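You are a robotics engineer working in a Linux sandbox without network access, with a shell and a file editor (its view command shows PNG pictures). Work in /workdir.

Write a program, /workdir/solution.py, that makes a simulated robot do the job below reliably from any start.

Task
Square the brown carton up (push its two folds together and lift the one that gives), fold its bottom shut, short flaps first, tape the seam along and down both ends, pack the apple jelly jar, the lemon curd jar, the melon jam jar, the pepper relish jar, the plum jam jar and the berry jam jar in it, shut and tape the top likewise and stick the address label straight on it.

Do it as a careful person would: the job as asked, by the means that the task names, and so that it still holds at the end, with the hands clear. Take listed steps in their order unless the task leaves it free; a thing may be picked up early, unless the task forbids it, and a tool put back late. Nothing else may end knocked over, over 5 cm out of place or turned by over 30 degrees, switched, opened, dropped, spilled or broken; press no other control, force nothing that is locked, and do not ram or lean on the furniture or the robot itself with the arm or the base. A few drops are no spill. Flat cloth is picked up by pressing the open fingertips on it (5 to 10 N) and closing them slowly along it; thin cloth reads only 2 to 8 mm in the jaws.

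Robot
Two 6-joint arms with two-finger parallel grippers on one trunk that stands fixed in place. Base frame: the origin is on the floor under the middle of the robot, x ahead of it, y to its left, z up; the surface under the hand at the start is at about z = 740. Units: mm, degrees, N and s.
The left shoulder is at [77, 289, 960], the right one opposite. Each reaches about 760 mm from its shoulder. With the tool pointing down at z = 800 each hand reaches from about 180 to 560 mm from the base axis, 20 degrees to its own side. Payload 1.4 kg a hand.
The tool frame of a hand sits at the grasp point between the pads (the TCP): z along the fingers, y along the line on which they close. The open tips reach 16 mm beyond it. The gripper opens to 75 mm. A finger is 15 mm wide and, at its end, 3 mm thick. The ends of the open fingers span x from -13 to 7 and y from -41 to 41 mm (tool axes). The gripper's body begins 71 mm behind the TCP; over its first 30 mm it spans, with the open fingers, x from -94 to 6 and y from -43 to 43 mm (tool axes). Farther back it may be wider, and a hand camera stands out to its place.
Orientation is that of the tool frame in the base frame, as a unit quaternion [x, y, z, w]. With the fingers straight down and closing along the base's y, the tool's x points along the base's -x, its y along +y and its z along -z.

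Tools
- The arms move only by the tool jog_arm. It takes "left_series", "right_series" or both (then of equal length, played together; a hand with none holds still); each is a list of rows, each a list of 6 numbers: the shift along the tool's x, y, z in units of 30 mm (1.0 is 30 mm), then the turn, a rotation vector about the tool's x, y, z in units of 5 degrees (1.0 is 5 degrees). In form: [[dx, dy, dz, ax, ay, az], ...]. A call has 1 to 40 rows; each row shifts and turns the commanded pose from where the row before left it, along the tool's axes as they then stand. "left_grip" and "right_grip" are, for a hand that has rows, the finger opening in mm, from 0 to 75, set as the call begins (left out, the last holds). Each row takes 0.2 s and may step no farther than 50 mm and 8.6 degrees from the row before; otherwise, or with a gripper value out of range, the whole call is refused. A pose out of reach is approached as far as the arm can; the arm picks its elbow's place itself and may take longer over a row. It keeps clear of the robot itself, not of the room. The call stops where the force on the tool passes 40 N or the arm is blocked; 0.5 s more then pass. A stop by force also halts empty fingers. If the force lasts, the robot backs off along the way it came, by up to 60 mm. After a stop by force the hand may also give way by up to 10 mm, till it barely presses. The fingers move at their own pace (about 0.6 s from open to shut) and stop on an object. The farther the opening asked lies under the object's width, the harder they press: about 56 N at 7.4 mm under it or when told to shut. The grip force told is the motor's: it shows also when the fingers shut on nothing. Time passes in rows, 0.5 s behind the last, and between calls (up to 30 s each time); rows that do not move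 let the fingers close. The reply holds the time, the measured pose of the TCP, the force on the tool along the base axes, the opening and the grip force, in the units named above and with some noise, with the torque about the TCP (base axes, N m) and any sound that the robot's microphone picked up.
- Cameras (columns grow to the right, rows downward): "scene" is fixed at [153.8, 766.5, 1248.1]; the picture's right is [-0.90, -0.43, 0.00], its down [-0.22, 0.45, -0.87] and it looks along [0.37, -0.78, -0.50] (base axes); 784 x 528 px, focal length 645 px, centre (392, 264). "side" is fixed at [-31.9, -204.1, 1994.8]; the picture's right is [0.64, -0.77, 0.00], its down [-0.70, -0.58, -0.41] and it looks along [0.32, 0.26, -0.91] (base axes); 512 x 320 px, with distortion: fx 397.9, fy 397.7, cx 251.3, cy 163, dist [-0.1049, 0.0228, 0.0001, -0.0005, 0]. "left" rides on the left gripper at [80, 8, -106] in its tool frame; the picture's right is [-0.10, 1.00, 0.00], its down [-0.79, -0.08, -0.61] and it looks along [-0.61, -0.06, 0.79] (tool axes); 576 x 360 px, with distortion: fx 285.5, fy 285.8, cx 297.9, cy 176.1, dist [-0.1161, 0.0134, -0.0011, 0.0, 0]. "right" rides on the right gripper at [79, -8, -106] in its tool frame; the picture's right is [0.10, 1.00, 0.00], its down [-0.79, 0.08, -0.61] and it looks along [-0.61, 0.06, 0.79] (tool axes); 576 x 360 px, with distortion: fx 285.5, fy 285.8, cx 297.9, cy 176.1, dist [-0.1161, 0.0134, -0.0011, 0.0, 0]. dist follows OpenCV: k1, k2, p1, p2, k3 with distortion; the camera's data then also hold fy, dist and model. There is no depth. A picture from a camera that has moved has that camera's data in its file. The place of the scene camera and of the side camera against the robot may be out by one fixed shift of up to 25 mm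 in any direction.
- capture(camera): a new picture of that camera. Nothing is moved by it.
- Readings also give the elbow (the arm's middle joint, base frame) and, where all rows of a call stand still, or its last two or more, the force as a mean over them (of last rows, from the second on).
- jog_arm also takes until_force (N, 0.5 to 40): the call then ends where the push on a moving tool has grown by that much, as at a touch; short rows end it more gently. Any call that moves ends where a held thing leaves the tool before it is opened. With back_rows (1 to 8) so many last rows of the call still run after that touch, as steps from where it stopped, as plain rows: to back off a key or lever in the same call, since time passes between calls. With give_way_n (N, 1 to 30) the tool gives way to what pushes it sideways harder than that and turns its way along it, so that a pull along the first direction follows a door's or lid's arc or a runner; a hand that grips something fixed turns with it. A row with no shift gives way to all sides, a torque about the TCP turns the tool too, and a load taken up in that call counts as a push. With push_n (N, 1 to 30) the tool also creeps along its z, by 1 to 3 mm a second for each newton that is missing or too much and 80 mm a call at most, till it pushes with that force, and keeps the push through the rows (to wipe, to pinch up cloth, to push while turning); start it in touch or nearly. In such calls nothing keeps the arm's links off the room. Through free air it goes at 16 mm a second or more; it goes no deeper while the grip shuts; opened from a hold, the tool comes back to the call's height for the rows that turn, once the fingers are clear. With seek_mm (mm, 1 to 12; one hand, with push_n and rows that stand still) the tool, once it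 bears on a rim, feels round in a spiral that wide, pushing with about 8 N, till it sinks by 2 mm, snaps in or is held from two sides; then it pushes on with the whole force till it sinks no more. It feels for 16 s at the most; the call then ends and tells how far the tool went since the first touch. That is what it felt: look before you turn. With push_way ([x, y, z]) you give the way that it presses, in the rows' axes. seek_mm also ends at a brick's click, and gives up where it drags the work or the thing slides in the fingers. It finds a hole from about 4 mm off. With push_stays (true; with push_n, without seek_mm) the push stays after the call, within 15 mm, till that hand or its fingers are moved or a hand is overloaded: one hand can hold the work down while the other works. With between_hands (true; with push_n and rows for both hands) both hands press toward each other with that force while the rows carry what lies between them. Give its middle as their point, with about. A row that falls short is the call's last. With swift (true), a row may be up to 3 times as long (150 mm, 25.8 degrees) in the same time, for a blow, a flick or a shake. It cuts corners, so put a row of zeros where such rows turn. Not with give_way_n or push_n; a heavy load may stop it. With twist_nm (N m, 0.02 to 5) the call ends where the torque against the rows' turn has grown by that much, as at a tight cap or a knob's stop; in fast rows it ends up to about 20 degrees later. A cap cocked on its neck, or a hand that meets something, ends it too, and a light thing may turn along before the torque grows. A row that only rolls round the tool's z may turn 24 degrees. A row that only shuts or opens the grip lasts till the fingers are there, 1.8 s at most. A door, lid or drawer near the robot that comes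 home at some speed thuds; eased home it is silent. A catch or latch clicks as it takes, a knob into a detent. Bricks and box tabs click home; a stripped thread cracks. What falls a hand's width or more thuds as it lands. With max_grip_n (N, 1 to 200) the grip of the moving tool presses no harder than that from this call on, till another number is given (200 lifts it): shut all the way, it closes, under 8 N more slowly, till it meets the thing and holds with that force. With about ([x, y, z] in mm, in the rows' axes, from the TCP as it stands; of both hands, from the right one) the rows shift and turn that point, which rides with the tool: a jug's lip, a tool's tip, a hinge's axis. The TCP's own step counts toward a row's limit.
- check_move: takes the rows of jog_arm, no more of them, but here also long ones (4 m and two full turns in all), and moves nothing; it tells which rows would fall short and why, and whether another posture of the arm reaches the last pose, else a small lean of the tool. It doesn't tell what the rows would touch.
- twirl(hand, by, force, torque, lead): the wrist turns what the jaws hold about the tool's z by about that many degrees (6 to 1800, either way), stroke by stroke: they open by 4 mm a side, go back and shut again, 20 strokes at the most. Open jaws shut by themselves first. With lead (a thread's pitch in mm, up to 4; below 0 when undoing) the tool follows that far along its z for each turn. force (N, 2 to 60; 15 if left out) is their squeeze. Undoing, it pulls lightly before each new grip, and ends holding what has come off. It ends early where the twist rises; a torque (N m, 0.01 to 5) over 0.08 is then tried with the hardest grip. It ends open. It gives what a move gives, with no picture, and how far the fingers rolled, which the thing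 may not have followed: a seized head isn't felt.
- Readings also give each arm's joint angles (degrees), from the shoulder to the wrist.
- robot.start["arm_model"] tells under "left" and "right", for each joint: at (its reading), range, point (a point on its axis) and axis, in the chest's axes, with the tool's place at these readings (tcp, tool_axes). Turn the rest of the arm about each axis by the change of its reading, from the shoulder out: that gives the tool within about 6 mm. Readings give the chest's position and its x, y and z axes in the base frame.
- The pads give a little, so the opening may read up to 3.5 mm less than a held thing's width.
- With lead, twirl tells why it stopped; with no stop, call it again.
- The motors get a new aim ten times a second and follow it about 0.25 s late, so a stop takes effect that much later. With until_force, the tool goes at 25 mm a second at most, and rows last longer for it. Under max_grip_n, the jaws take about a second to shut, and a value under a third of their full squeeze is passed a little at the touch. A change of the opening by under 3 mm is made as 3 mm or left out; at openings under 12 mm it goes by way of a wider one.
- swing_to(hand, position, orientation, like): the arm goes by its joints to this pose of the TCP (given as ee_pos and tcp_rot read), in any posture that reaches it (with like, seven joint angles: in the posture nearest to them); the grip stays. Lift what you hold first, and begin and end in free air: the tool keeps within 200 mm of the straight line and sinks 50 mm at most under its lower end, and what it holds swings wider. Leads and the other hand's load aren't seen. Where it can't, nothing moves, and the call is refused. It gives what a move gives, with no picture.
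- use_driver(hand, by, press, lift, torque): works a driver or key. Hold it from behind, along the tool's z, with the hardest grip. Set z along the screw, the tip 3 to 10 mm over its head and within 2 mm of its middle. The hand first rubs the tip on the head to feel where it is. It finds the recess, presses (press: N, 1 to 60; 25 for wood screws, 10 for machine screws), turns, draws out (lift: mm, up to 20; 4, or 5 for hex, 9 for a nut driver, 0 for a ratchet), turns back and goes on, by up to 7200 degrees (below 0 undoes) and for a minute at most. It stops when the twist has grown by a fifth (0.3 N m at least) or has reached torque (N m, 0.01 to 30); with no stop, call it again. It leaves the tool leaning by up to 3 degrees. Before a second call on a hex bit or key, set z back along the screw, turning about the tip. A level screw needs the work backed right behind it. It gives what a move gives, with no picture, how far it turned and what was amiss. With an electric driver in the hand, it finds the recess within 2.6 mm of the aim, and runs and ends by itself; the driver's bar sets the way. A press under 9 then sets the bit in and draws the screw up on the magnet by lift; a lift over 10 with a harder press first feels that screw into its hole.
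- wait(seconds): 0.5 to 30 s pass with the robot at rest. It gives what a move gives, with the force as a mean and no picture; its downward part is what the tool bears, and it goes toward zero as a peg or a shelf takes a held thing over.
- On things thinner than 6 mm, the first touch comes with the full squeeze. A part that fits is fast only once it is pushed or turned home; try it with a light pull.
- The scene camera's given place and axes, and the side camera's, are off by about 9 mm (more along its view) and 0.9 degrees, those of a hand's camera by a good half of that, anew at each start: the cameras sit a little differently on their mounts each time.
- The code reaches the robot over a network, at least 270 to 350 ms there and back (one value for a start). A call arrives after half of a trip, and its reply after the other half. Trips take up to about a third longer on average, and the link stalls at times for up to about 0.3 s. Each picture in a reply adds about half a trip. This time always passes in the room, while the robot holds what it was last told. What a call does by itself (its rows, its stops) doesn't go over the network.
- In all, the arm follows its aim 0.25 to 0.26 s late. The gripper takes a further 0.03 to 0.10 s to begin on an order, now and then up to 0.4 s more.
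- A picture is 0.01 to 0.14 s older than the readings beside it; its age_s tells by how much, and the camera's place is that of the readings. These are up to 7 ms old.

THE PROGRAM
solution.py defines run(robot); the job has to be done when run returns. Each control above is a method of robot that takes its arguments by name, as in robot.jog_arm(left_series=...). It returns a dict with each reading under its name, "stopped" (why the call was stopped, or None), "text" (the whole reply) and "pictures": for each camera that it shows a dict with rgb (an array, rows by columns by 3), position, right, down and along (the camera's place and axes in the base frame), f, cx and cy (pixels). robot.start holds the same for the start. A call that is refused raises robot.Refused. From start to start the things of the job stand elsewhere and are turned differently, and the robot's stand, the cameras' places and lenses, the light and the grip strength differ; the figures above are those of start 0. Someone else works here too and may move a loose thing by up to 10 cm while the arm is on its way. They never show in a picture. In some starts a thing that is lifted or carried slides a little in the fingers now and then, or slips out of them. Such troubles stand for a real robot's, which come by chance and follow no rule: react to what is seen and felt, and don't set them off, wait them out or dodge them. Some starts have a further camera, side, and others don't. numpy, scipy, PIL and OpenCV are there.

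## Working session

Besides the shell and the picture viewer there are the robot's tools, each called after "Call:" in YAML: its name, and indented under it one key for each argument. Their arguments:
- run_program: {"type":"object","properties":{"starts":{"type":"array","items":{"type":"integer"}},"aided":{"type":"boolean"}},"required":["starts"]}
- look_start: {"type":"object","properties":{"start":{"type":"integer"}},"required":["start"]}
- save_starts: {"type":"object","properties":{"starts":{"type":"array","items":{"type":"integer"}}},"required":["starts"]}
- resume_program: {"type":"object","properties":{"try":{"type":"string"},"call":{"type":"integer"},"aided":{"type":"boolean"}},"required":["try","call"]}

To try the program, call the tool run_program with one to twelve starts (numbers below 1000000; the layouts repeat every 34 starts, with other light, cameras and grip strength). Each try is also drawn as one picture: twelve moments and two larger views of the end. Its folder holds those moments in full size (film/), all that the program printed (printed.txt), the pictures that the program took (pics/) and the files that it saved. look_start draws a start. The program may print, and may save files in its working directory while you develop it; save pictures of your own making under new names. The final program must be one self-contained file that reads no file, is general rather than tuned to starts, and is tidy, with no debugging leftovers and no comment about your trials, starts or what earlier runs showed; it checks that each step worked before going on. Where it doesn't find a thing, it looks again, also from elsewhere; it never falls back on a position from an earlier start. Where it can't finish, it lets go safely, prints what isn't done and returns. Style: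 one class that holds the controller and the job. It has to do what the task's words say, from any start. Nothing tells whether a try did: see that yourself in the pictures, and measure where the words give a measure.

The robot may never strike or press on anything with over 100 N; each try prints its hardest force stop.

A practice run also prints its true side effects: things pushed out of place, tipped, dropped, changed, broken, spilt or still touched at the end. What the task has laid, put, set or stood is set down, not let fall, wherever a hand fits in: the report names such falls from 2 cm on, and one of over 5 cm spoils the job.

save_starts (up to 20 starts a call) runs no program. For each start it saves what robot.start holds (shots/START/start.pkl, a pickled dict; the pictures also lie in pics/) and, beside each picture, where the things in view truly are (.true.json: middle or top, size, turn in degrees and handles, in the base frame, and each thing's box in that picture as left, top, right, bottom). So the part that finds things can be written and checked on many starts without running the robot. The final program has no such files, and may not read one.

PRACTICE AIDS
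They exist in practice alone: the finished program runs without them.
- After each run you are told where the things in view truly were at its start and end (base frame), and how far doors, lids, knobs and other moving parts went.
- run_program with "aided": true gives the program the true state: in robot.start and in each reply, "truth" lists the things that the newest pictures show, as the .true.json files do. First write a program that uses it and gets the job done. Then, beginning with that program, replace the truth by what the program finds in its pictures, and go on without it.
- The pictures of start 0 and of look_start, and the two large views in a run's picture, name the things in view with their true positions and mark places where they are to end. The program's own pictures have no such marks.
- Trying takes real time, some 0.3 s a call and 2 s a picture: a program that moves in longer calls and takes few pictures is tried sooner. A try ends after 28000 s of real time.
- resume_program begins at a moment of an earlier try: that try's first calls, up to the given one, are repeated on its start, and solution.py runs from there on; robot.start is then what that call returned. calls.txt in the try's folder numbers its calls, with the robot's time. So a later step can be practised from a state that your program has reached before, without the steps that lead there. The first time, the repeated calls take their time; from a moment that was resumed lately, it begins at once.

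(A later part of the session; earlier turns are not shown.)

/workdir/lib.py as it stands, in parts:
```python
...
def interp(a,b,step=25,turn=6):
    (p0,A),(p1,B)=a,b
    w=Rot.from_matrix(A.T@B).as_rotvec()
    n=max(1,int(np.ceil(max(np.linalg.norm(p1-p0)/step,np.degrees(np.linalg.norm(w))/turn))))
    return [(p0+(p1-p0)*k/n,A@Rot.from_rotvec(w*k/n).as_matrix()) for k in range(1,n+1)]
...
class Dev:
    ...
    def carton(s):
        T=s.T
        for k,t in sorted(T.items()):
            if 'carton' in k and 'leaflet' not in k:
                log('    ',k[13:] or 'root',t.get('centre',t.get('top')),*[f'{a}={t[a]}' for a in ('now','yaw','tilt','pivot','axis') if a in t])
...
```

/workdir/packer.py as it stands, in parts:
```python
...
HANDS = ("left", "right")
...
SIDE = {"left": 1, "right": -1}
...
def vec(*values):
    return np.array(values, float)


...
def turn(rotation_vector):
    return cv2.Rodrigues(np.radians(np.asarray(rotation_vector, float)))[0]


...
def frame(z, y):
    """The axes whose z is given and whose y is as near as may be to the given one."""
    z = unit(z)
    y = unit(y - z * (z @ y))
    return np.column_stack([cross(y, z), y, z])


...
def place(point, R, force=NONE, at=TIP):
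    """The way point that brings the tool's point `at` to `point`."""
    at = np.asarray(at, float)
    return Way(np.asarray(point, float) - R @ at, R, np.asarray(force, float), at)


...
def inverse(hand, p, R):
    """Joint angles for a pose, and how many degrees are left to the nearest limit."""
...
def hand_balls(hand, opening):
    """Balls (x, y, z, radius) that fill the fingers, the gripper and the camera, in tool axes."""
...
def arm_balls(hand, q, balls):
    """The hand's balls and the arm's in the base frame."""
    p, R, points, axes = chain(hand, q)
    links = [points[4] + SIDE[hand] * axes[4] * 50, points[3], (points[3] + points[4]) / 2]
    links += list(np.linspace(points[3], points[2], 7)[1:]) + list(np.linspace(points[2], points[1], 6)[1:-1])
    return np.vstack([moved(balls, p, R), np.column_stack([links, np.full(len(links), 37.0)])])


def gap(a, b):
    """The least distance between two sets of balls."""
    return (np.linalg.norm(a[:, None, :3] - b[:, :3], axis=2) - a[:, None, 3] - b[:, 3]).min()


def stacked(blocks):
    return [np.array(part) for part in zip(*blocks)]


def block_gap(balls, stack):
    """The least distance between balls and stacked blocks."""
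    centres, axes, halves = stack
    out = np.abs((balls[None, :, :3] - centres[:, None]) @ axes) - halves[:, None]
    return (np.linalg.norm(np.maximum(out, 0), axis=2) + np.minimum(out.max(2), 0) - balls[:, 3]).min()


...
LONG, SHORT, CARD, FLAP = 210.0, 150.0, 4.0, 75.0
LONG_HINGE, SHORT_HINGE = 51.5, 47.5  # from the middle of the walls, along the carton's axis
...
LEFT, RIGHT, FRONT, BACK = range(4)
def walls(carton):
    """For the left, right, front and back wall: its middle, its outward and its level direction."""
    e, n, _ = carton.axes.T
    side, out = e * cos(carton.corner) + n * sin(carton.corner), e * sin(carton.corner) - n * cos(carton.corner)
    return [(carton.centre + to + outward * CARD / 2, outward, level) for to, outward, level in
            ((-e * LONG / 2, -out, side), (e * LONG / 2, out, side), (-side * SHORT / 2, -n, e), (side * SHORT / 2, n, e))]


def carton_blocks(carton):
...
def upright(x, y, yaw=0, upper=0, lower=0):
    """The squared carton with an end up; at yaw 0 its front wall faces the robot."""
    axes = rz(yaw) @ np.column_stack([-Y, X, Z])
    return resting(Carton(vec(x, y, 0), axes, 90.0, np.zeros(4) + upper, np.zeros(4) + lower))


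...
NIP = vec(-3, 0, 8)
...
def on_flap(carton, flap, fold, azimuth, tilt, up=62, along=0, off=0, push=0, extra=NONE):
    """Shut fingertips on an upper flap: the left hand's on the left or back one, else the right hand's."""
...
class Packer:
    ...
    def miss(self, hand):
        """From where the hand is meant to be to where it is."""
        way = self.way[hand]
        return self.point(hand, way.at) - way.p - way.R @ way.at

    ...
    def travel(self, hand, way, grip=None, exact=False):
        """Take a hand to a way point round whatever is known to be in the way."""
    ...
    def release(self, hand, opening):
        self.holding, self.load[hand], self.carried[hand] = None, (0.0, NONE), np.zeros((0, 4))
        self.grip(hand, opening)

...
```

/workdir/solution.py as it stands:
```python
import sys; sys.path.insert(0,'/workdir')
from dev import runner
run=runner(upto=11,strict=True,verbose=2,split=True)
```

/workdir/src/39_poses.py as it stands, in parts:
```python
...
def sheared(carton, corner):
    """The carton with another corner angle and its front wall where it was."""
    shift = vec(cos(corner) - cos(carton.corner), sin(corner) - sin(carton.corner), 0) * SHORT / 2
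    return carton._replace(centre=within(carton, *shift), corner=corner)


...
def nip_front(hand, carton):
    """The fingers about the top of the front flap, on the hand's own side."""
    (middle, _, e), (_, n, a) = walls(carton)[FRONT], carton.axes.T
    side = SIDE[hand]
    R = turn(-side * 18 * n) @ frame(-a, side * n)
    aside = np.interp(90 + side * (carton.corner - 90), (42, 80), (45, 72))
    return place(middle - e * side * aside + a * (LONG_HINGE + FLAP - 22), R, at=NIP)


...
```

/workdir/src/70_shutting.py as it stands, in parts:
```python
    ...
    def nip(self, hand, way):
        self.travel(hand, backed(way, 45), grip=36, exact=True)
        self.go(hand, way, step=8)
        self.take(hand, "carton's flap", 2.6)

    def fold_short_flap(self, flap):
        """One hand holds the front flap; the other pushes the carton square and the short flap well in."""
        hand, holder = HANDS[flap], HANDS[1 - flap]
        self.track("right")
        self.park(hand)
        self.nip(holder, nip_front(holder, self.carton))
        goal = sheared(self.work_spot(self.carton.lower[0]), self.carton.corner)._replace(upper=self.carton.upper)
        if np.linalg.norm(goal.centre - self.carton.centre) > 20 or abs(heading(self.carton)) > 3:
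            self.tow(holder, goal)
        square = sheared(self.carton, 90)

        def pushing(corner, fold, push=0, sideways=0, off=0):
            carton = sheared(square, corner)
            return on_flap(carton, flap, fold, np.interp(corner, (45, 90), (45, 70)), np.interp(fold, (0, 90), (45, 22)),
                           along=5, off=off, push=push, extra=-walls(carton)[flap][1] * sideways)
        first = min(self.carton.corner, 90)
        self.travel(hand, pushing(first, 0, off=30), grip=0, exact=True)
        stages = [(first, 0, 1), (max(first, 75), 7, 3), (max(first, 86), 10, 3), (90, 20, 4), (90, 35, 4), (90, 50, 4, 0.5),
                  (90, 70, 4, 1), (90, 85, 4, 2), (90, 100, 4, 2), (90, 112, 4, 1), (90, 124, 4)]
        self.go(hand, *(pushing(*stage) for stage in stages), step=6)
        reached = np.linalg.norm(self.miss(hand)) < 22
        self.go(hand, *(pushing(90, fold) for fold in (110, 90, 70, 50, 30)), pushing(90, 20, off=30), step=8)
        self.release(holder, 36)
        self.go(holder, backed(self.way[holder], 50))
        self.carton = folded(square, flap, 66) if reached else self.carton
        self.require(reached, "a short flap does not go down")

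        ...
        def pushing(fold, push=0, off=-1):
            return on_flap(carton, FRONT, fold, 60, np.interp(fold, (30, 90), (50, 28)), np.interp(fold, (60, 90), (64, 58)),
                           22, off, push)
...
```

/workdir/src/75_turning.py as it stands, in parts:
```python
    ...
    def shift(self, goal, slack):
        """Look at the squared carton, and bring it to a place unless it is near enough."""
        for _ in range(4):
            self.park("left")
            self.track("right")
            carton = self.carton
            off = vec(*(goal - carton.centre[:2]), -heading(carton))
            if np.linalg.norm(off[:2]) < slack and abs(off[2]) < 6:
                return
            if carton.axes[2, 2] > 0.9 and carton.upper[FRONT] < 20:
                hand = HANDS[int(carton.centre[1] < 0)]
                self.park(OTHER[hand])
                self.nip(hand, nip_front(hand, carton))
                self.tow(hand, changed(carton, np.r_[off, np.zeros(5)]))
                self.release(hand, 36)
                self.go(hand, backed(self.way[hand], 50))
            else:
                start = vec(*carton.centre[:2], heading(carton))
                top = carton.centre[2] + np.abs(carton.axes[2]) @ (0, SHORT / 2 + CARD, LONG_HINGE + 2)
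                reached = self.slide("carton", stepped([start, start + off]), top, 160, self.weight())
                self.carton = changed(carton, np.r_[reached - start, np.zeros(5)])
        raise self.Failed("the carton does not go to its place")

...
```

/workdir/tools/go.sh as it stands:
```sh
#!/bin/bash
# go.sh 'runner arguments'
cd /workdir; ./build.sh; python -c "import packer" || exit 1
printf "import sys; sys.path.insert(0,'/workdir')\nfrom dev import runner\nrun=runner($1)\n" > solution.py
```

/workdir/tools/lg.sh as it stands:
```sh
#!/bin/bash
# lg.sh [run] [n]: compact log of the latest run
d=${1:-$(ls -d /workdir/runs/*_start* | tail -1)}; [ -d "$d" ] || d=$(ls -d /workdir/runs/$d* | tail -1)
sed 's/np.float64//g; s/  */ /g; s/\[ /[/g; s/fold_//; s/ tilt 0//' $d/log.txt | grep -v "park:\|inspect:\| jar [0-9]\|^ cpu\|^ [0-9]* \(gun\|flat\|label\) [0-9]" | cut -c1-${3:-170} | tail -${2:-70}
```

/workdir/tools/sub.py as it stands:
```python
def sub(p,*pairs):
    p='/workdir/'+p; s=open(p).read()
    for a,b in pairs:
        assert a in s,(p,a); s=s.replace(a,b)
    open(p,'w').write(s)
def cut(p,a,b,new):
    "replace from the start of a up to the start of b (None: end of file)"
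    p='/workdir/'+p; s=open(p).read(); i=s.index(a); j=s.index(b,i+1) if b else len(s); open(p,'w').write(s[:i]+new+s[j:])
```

```bash
cd /workdir; cat > tmp/t1.py <<'E'
import sys; sys.path.insert(0,'/workdir')
from packer import *
np.set_printoptions(precision=0,suppress=True,linewidth=200)
for cx in (380,450):
  c=upright(cx,-20)
  (middle,_,e),(_,n,a)=walls(c)[FRONT],c.axes.T
  for flap in (RIGHT,LEFT):
    hand,holder=HANDS[flap],HANDS[1-flap]; side=SIDE[holder]
    for aside,ln,roll in product((50,62,72),(18,30),(1,-1)):
        if flap==LEFT and aside!=72: continue
        H=place(middle-e*side*aside+a*(LONG_HINGE+FLAP-22),turn(-side*ln*n)@frame(-a,side*n*roll),at=NIP)
        qh,mh=inverse(holder,*H[:2]); A=arm_balls(holder,qh,hand_balls(holder,3))
        o=[]
        for az,t in ((70,22),(80,22),(70,32)):
            g=[];m=[];cl=[]
            for f in (85,100,124):
                w=on_flap(c,flap,f,az,t,along=-8); q,mm=inverse(hand,*w[:2]); B=arm_balls(hand,q,hand_balls(hand,0)); g.append(gap(A,B)); m.append(mm)
                cl.append(block_gap(B[4:],stacked(carton_blocks(c)[6:])))
            o.append(vec(min(g),min(m),min(cl)))
        print(cx,flap,aside,ln,roll,round(mh),*o)
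E
python tmp/t1.py
```

```text
380 1 50 18 1 24 [-7. 37.  7.] [-6. 35. 14.] [ 7. 43. -1.]
380 1 50 18 -1 -9 [37. 37.  7.] [43. 35. 14.] [45. 43. -1.]
380 1 50 30 1 35 [13. 37.  7.] [14. 35. 14.] [29. 43. -1.]
380 1 50 30 -1 -7 [44. 37.  7.] [49. 35. 14.] [57. 43. -1.]
380 1 62 18 1 24 [ 1. 37.  7.] [ 3. 35. 14.] [17. 43. -1.]
380 1 62 18 -1 -8 [45. 37.  7.] [47. 35. 14.] [51. 43. -1.]
380 1 62 30 1 35 [22. 37.  7.] [24. 35. 14.] [39. 43. -1.]
380 1 62 30 -1 -5 [54. 37.  7.] [59. 35. 14.] [68. 43. -1.]
380 1 72 18 1 24 [ 9. 37.  7.] [11. 35. 14.] [26. 43. -1.]
380 1 72 18 -1 -6 [49. 37.  7.] [52. 35. 14.] [57. 43. -1.]
380 1 72 30 1 34 [31. 37.  7.] [33. 35. 14.] [48. 43. -1.]
380 1 72 30 -1 -3 [63. 37.  7.] [68. 35. 14.] [77. 43. -1.]
380 0 72 18 1 23 [ 9. 34.  7.] [11. 32. 14.] [26. 41. -1.]
380 0 72 18 -1 2 [49. 34.  7.] [52. 32. 14.] [57. 41. -1.]
380 0 72 30 1 32 [31. 34.  7.] [33. 32. 14.] [48. 41. -1.]
380 0 72 30 -1 6 [63. 34.  7.] [68. 32. 14.] [77. 41. -1.]
450 1 50 18 1 17 [-7. 28.  7.] [-6. 26. 14.] [ 7. 35. -1.]
450 1 50 18 -1 -3 [36. 28.  7.] [43. 26. 14.] [45. 35. -1.]
450 1 50 30 1 29 [13. 28.  7.] [14. 26. 14.] [29. 35. -1.]
450 1 50 30 -1 -1 [44. 28.  7.] [49. 26. 14.] [57. 35. -1.]
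450 1 62 18 1 18 [ 1. 28.  7.] [ 3. 26. 14.] [17. 35. -1.]
450 1 62 18 -1 -1 [45. 28.  7.] [47. 26. 14.] [51. 35. -1.]
450 1 62 30 1 29 [22. 28.  7.] [24. 26. 14.] [39. 35. -1.]
450 1 62 30 -1 1 [54. 28.  7.] [59. 26. 14.] [68. 35. -1.]
450 1 72 18 1 18 [ 9. 28.  7.] [11. 26. 14.] [26. 35. -1.]
450 1 72 18 -1 0 [49. 28.  7.] [52. 26. 14.] [57. 35. -1.]
450 1 72 30 1 29 [31. 28.  7.] [33. 26. 14.] [48. 35. -1.]
450 1 72 30 -1 3 [63. 28.  7.] [68. 26. 14.] [77. 35. -1.]
450 0 72 18 1 19 [ 9. 25.  7.] [11. 22. 14.] [26. 32. -1.]
450 0 72 18 -1 7 [49. 25.  7.] [52. 22. 14.] [57. 32. -1.]
450 0 72 30 1 27 [31. 25.  7.] [33. 22. 14.] [48. 32. -1.]
450 0 72 30 -1 11 [63. 25.  7.] [68. 22. 14.] [77. 32. -1.]
```

```bash
cd /workdir; python - <<'E'
import sys; sys.path.insert(0,'tools')
from sub import *
sub('src/39_poses.py',("R = turn(-side * 18 * n) @ frame(-a, side * n)","R = turn(-side * 33 * n) @ frame(-a, side * n)"),
("(42, 80), (45, 72))","(42, 80), (46, 70))"),("middle - e * side * aside + a * (LONG_HINGE + FLAP - 22)","middle - e * side * aside + a * (LONG_HINGE + FLAP - 19)"))
sub('src/70_shutting.py',("grip=36, exact=True)\n        self.go(hand, way, step=8)","grip=32, exact=True)\n        self.go(hand, way, step=8)"))
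cut('src/70_shutting.py',"        def pushing(corner, fold","        self.release(holder, 36)",'''        def pushing(corner, fold, push=0, squaring=0, off=0):
            """Pushed near its front, the flap never shears the carton beyond square, where it would jam."""
            return on_flap(sheared(square, corner), flap, fold, np.interp(corner + fold / 4, (45, 90, 110), (45, 70, 78)),
                           np.interp(fold, (0, 90), (45, 26)), 64, np.interp(fold, (35, 70), (-13, -3)), off, push,
                           -square.axes[:, 0] * squaring)
        first = min(self.carton.corner, 90)
        self.travel(hand, pushing(first, 0, off=30), grip=0, exact=True)
        stages = [(first, 0, 1), (max(first, 72), 8, 3), (max(first, 83), 15, 3), (88, 25, 4), (89, 38, 4), (90, 52, 4, 0.5), (90, 70, 4, 1)]
        self.go(hand, *(pushing(*stage) for stage in stages), step=6)
        for squaring in (2, 4, 0, 5.5, -2):
            self.go(hand, pushing(90, 82, 4, squaring), pushing(90, 100, 4, squaring), step=6)
            reached = self.miss(hand)[2] < 10
            if reached:
                self.go(hand, pushing(90, 112, 4, 1), pushing(90, 124, 4), step=6)
                break
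        self.go(hand, *(pushing(90, fold) for fold in (100, 85, 70, 50, 30)), pushing(90, 20, off=30), step=8)
''')
sub('src/70_shutting.py',("self.release(holder, 36)","self.release(holder, 32)"))
sub('src/75_turning.py',("self.release(hand, 36)","self.release(hand, 32)"))
E
tools/go.sh "upto=11,strict=True,verbose=2,split=True"
```

```text
(no output)
```

Call:
resume_program:
  try: "095_start0"
  call: 241
  aided: true

```text
start 0: the program ran to its end; ended at 797 s after 80 calls; force stops 0; side effects: parcel right bottom is still touched; picture: runs/097_start0/film.png
truly, at the start (base frame, mm): brown carton middle [380.0, 230.0, 742.0], turned -90.0 degrees; apple jelly jar middle [265.0, -85.0, 761.0], turned -99.0 degrees; brown carton inside top [335.0, 230.0, 818.0], turned -90.0 degrees; lemon curd jar middle [234.0, -181.0, 761.0], turned -174.0 degrees; melon jam jar middle [347.0, -85.0, 761.0], turned -81.0 degrees; pepper relish jar middle [356.0, -225.0, 761.0], turned -9.0 degrees; plum jam jar middle [450.0, -66.0, 761.0], turned -143.0 degrees; berry jam jar middle [552.0, 11.0, 761.0], turned 52.0 degrees; address label middle [550.0, -160.0, 815.0], turned -90.0 degrees; brown carton back bottom flap middle [291.0, 80.0, 751.0], turned to 0.0 degrees (shut 90.0, open 0.0); brown carton back wall middle [380.0, 80.0, 751.0], turned to 178.0 degrees (shut 90.0, open 0.0); brown carton right bottom flap middle [295.0, 50.0, 744.0], turned to -0.0 degrees (shut 90.0, open 0.0); brown carton right wall middle [380.0, 50.0, 744.0], turned to 2.0 degrees (shut 90.0, open 0.0); brown carton front bottom flap middle [291.0, 230.0, 742.0], turned to 0.0 degrees (shut 90.0, open 0.0); brown carton back top flap middle [469.0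, 80.0, 751.0], turned to 0.0 degrees (shut 90.0, open 0.0); brown carton left bottom flap middle [295.0, 260.0, 748.0], turned to 0.0 degrees (shut 90.0, open 0.0)
truly, at the end (base frame, mm): brown carton middle [332.0, -11.0, 866.0], turned -87.0 degrees; apple jelly jar middle [366.0, -499.0, 761.0], turned 151.0 degrees; brown carton inside top [408.0, -8.0, 911.0], turned -87.0 degrees; melon jam jar middle [363.0, -413.0, 761.0], turned -131.0 degrees; pepper relish jar middle [286.0, -572.0, 761.0], turned -38.0 degrees; plum jam jar middle [279.0, -496.0, 761.0], turned 86.0 degrees; berry jam jar middle [281.0, -402.0, 761.0], turned 62.0 degrees; address label middle [550.0, -160.0, 815.0], turned -90.0 degrees; brown carton front bottom flap middle [331.0, -11.0, 955.0], turned to -1.1 degrees (shut 90.0, open 0.0); brown carton right bottom flap middle [415.0, -120.0, 946.0], turned to 31.7 degrees (shut 90.0, open 0.0); brown carton right wall middle [410.0, -140.0, 866.0], turned to 70.3 degrees (shut 90.0, open 0.0); brown carton back bottom flap middle [485.0, -54.0, 955.0], turned to -9.6 degrees (shut 90.0, open 0.0); brown carton left bottom flap middle [401.0, 74.0, 951.0], turned to 0.0 degrees (shut 90.0, open 0.0); brown carton back wall middle [479.0, -55.0, 866.0], turned to 109.7 degrees (shut 90.0, open 0.0); brown carton left wall middle [401.0, 74.0, 866.0], turned to 70.3 degrees (shut 90.0, open 0.0); brown carton right top flap middle [410.0, -139.0, 782.0], turned to 0.4 degrees (shut 90.0, open 0.0)
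truly, parts that move: brown carton back bottom flap turns from 90 (shut) to 0 (open) degrees: 0 at the start, -9.6 to 1.2 on the way, -9.6 at the end; brown carton back wall turns from 90 (shut) to 0 (open) degrees: 178 at the start, 76.8 to 178 on the way, 109.7 at the end; brown carton right bottom flap turns from 90 (shut) to 0 (open) degrees: -0 at the start, -0 to 31.7 on the way, 31.7 at the end; brown carton right wall turns from 90 (shut) to 0 (open) degrees: 2 at the start, 2 to 103.2 on the way, 70.3 at the end; brown carton front bottom flap turns from 90 (shut) to 0 (open) degrees: 0 at the start, -2.9 to 0.1 on the way, -1.1 at the end; brown carton back top flap turns from 90 (shut) to 0 (open) degrees: 0 at the start, 0 to 0.1 on the way, 0.1 at the end; brown carton left bottom flap turns from 90 (shut) to 0 (open) degrees: 0 at the start, 0 to 0 on the way, 0 at the end; brown carton right top flap turns from 90 (shut) to 0 (open) degrees: 0.4 at the start, 0.4 to 0.4 on the way, 0.4 at the end
```

```bash
cd /workdir; tools/lg.sh 097 400 | head -100
```

```text
resumed /workdir/runs/095_start0/5.state 0.6
== 5 fold the bottom's right flap
 245 carton 36 0.73
 E 245 track [373.6 -80.7 866.5] yaw 0.3 corner 45 [1.2 0.2 -1.4 3.1]
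 T track [373.2 -79.3 866. ] yaw 0.3 corner 45 bb=1 fb=0 lb=0 rb=0
 247 nip:1690 l [320.9 42.8 1011.7] miss [2.7 -1.7 -0. ] op 32.3
 248 nip:1690 l [318.2 44.6 1007.6] miss [0.1 0. -4.2] op 32.3
 249 nip:1690 l [317.6 44.3 1011.6] miss [-0.5 -0.3 -0.1] op 32.3
 250 nip:1691 l [317.3 19.6 976.2] miss [-0.9 -0.5 2.2] op 32.3
 251 take:1442 l [317.1 18.7 975.9] miss [-1.2 -1.3 1.9] op 2.6
 251 take left carton's flap 2.6 miss [-1.2 -1.3 1.9]
 252 short_flap:1711 r [334.9 -206.2 977.4] miss [-1.1 -0.8 -0.6] op 0.0
 T [375.6 -79.5 866.1] yaw -0.1 corner 46 bb=1 fb=0 lb=0 lt=0 rb=0
 254 short_flap:1713 r [358.5 -181.3 976.1] miss [1.3 3. -1.9] op 0.0
 T [375.4 -79.8 866.1] yaw -0.1 corner 46 bb=1 fb=0 lb=0 rb=0 rt=0
 256 short_flap:1713 r [377.7 -152.5 975.1] miss [-2. 0.8 -3.5] op 0.0
 T [394.8 -54.1 866.1] yaw 1.0 corner 68 bb=0 fb=-1 lb=0 rb=8 rt=0
 258 short_flap:1713 r [381.3 -137.4 972.6] miss [-2.1 -3.4 -5.5] op 0.0
 T [399.3 -38.4 866.1] yaw 1.1 corner 81 bb=-1 fb=-1 lb=0 rb=11 rt=0
 260 short_flap:1713 r [382.2 -119.1 969.9] miss [-1.4 -1.5 -5.9] op 0.0
 T [399.4 -16.8 866.1] yaw 1.0 corner 97 bb=-1 fb=-1 lb=0 rb=14 rt=0
 262 short_flap:1713 r [386.4 -113.6 962. ] miss [2. -10.6 -8. ] op 0.0
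 T [397.9 -9.4 866.1] yaw 1.2 corner 103 bb=-1 fb=-1 lb=0 rb=14 rt=0
 264 short_flap:1713 r [390.7 -111.6 956.2] miss [2.9 -22.3 -4.3] op 0.0
 T [398.3 -8.8 866.1] yaw 1.3 corner 103 bb=-1 fb=-1 lb=0 rb=15 rt=0
 266 short_flap:1713 r [399. -107.7 947.6] miss [6.1 -30.6 3.3] op 0.0
 T [402.1 -7. 866. ] yaw 1.4 corner 102 bb=-1 fb=-2 lb=0 rb=20 rt=0
 268 short_flap:1715 r [403.8 -105.8 941. ] miss [10.9 -33.8 9.2] op 0.0
 T [402.9 -5.9 866. ] yaw 1.7 corner 101 bb=-1 fb=-2 lb=0 rb=24 rt=0
 270 short_flap:1715 r [410.8 -107.2 929.7] miss [18. -37.6 17.9] op 0.0
 T [403.8 -5.2 866. ] yaw 1.7 corner 101 bb=-1 fb=-3 lb=0 rb=26 rt=0
 272 short_flap:1715 r [412.8 -103.4 935.4] miss [19.9 -31.4 3.6] op 0.0
 T [403.8 -5. 866. ] yaw 1.7 corner 100 bb=-1 fb=-3 lb=0 rb=27 rt=0
 274 short_flap:1715 r [413.5 -105.7 928.8] miss [20.7 -36.1 17. ] op 0.0
 T [403.7 -3.9 866. ] yaw 2.0 corner 100 bb=-1 fb=-3 lb=0 rb=27 rt=0
 276 short_flap:1715 r [408.5 -106.7 927.9] miss [15.6 -34.6 -3.9] op 0.0
 T [403.4 -3.5 866. ] yaw 2.1 corner 100 bb=-1 fb=-3 lb=0 rb=27 rt=0
 278 short_flap:1715 r [407.4 -107.5 925.4] miss [14.6 -37.9 13.7] op 0.0
 T [403.5 -3.6 866. ] yaw 2.1 corner 100 bb=-1 fb=-3 lb=0 rb=28 rt=0
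 280 short_flap:1715 r [414.4 -100.6 936.3] miss [21.5 -28.6 4.5] op 0.0
 T [403.6 -3.2 866. ] yaw 2.1 corner 100 bb=-1 fb=-3 lb=0 rb=28 rt=0
 282 short_flap:1715 r [419.5 -102.5 925.5] miss [26.7 -32.9 13.8] op 0.0
 T [402.9 -0.3 866. ] yaw 2.7 corner 100 bb=-1 fb=-3 lb=0 rb=28 rt=0
 284 short_flap:1715 r [400.2 -107.3 922.3] miss [7.3 -35.3 -9.5] op 0.0
 T [402.8 -0.2 866. ] yaw 2.7 corner 100 bb=-1 fb=-3 lb=0 rb=28 rt=0
 286 short_flap:1715 r [401.2 -108. 920.7] miss [8.4 -38.4 8.9] op 0.0
 T [402.8 -0.2 866. ] yaw 2.7 corner 100 bb=-1 fb=-3 lb=0 rb=28 rt=0
 288 short_flap:1718 r [404.9 -108.8 914.7] miss [12.1 -37.4 16.3] op 0.0
 T [404.1 0.2 866. ] yaw 2.9 corner 99 bb=-1 fb=-3 lb=0 rb=30 rt=0
 290 short_flap:1718 r [408.7 -107.5 913.5] miss [15.8 -31.4 27.8] op 0.0
 T [406.2 0.5 866. ] yaw 3.7 corner 98 bb=-1 fb=-2 lb=0 rb=30 rt=0
 292 short_flap:1720 r [404.3 -109.4 914.7] miss [11.5 -39.8 2.9] op 0.0
 T [402.6 1. 866.5] yaw 3.4 corner 98 bb=-1 fb=-2 lb=0 rb=30 rt=0
 294 short_flap:1720 r [400.1 -106.3 923.2] miss [7.3 -35.1 -5.4] op 0.0
 T [402. 0.8 866.6] yaw 3.4 corner 98 bb=-1 fb=-2 lb=0 rb=30 rt=0
 296 short_flap:1720 r [395.7 -103.3 933.1] miss [2.9 -26.2 -11.3] op 0.0
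 T [401.4 0.9 866.6] yaw 3.2 corner 98 bb=-1 fb=-1 lb=0 rb=26 rt=0
 298 short_flap:1720 r [390.8 -101. 957.7] miss [3.5 -10. -4.4] op 0.0
 T [402.1 -3.2 866.4] yaw 3.1 corner 95 bb=-1 fb=-1 lb=0 rb=21 rt=0
 300 short_flap:1720 r [382.2 -114.5 970.6] miss [-0.9 -4.4 -3.3] op 0.0
 T [401.8 -24.4 866.1] yaw 3.0 corner 80 bb=-1 fb=-1 lb=0 rb=20 rt=0
 302 short_flap:1720 r [381.2 -150.1 984.7] miss [-2.1 -1.1 -2.8] op 0.0
 T [399.8 -33.8 866.1] yaw 2.9 corner 73 bb=-2 fb=-1 ft=0 lb=0 rb=16
 304 release:1449 l [319.3 21.2 973.5] miss [1. 1.2 -0.5] op 31.7
 305 short_flap:1722 l [317.7 46.1 1018.8] miss [-0.4 -1.2 2.8] op 31.7
 T end [400. -34.2 866.1] yaw 2.7 corner 73 bb=-2 fb=-1 lb=0 rb=16 rt=0
MARK 6 call 307 t 768.1
== 6 fold the bottom's left flap
 311 carton 36 0.35
 311 carton 120 0.23
 315 carton 36 0.38
 E 315 track [403.9 -17.2 866.5] yaw 3.0 corner 89 [10.8 66. -1.2 5.4]
 T track [400.2 -33.7 866.1] yaw 2.8 corner 73 bb=-2 fb=-1 lb=0 lt=0 rb=16
 317 nip:1690 r [332.1 -115. 1008.9] miss [0.2 -1.2 -2.8] op 32.0
 318 nip:1690 r [330.4 -116. 1010.2] miss [-1.5 -2.2 -1.5] op 32.0
 319 nip:1690 r [332.6 -113. 1014.2] miss [0.7 0.8 2.5] op 32.0
 320 nip:1691 r [336.4 -83. 987.6] miss [5.8 6.3 13.6] op 32.0
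 320 take right carton's flap 32.0 miss [5.8 6.3 13.6]
 320 TROUBLE fold the bottom's left flap the right hand's fingers did not get about the carton's flap
 at ['<lambda>:1999', 'short_flap:1699', 'nip:1692', 'take:1441', 'require:924']
 T trouble [402.1 -31.3 866.2] yaw 2.8 corner 70 bb=-10 fb=-1 lb=0 rb=32 rt=0
```

```bash
cd /workdir; wc -l src/*.py
```

```text
   183 src/10_geometry.py
    28 src/20_model.py
    99 src/30_shapes.py
   120 src/33_things.py
   240 src/36_vision.py
    23 src/38_kinds.py
   198 src/39_poses.py
   249 src/40_motion.py
   239 src/50_seeing.py
    56 src/55_watching.py
   144 src/60_jars.py
   106 src/65_opening.py
   183 src/70_shutting.py
   124 src/75_turning.py
    61 src/80_job.py
  2053 total
```

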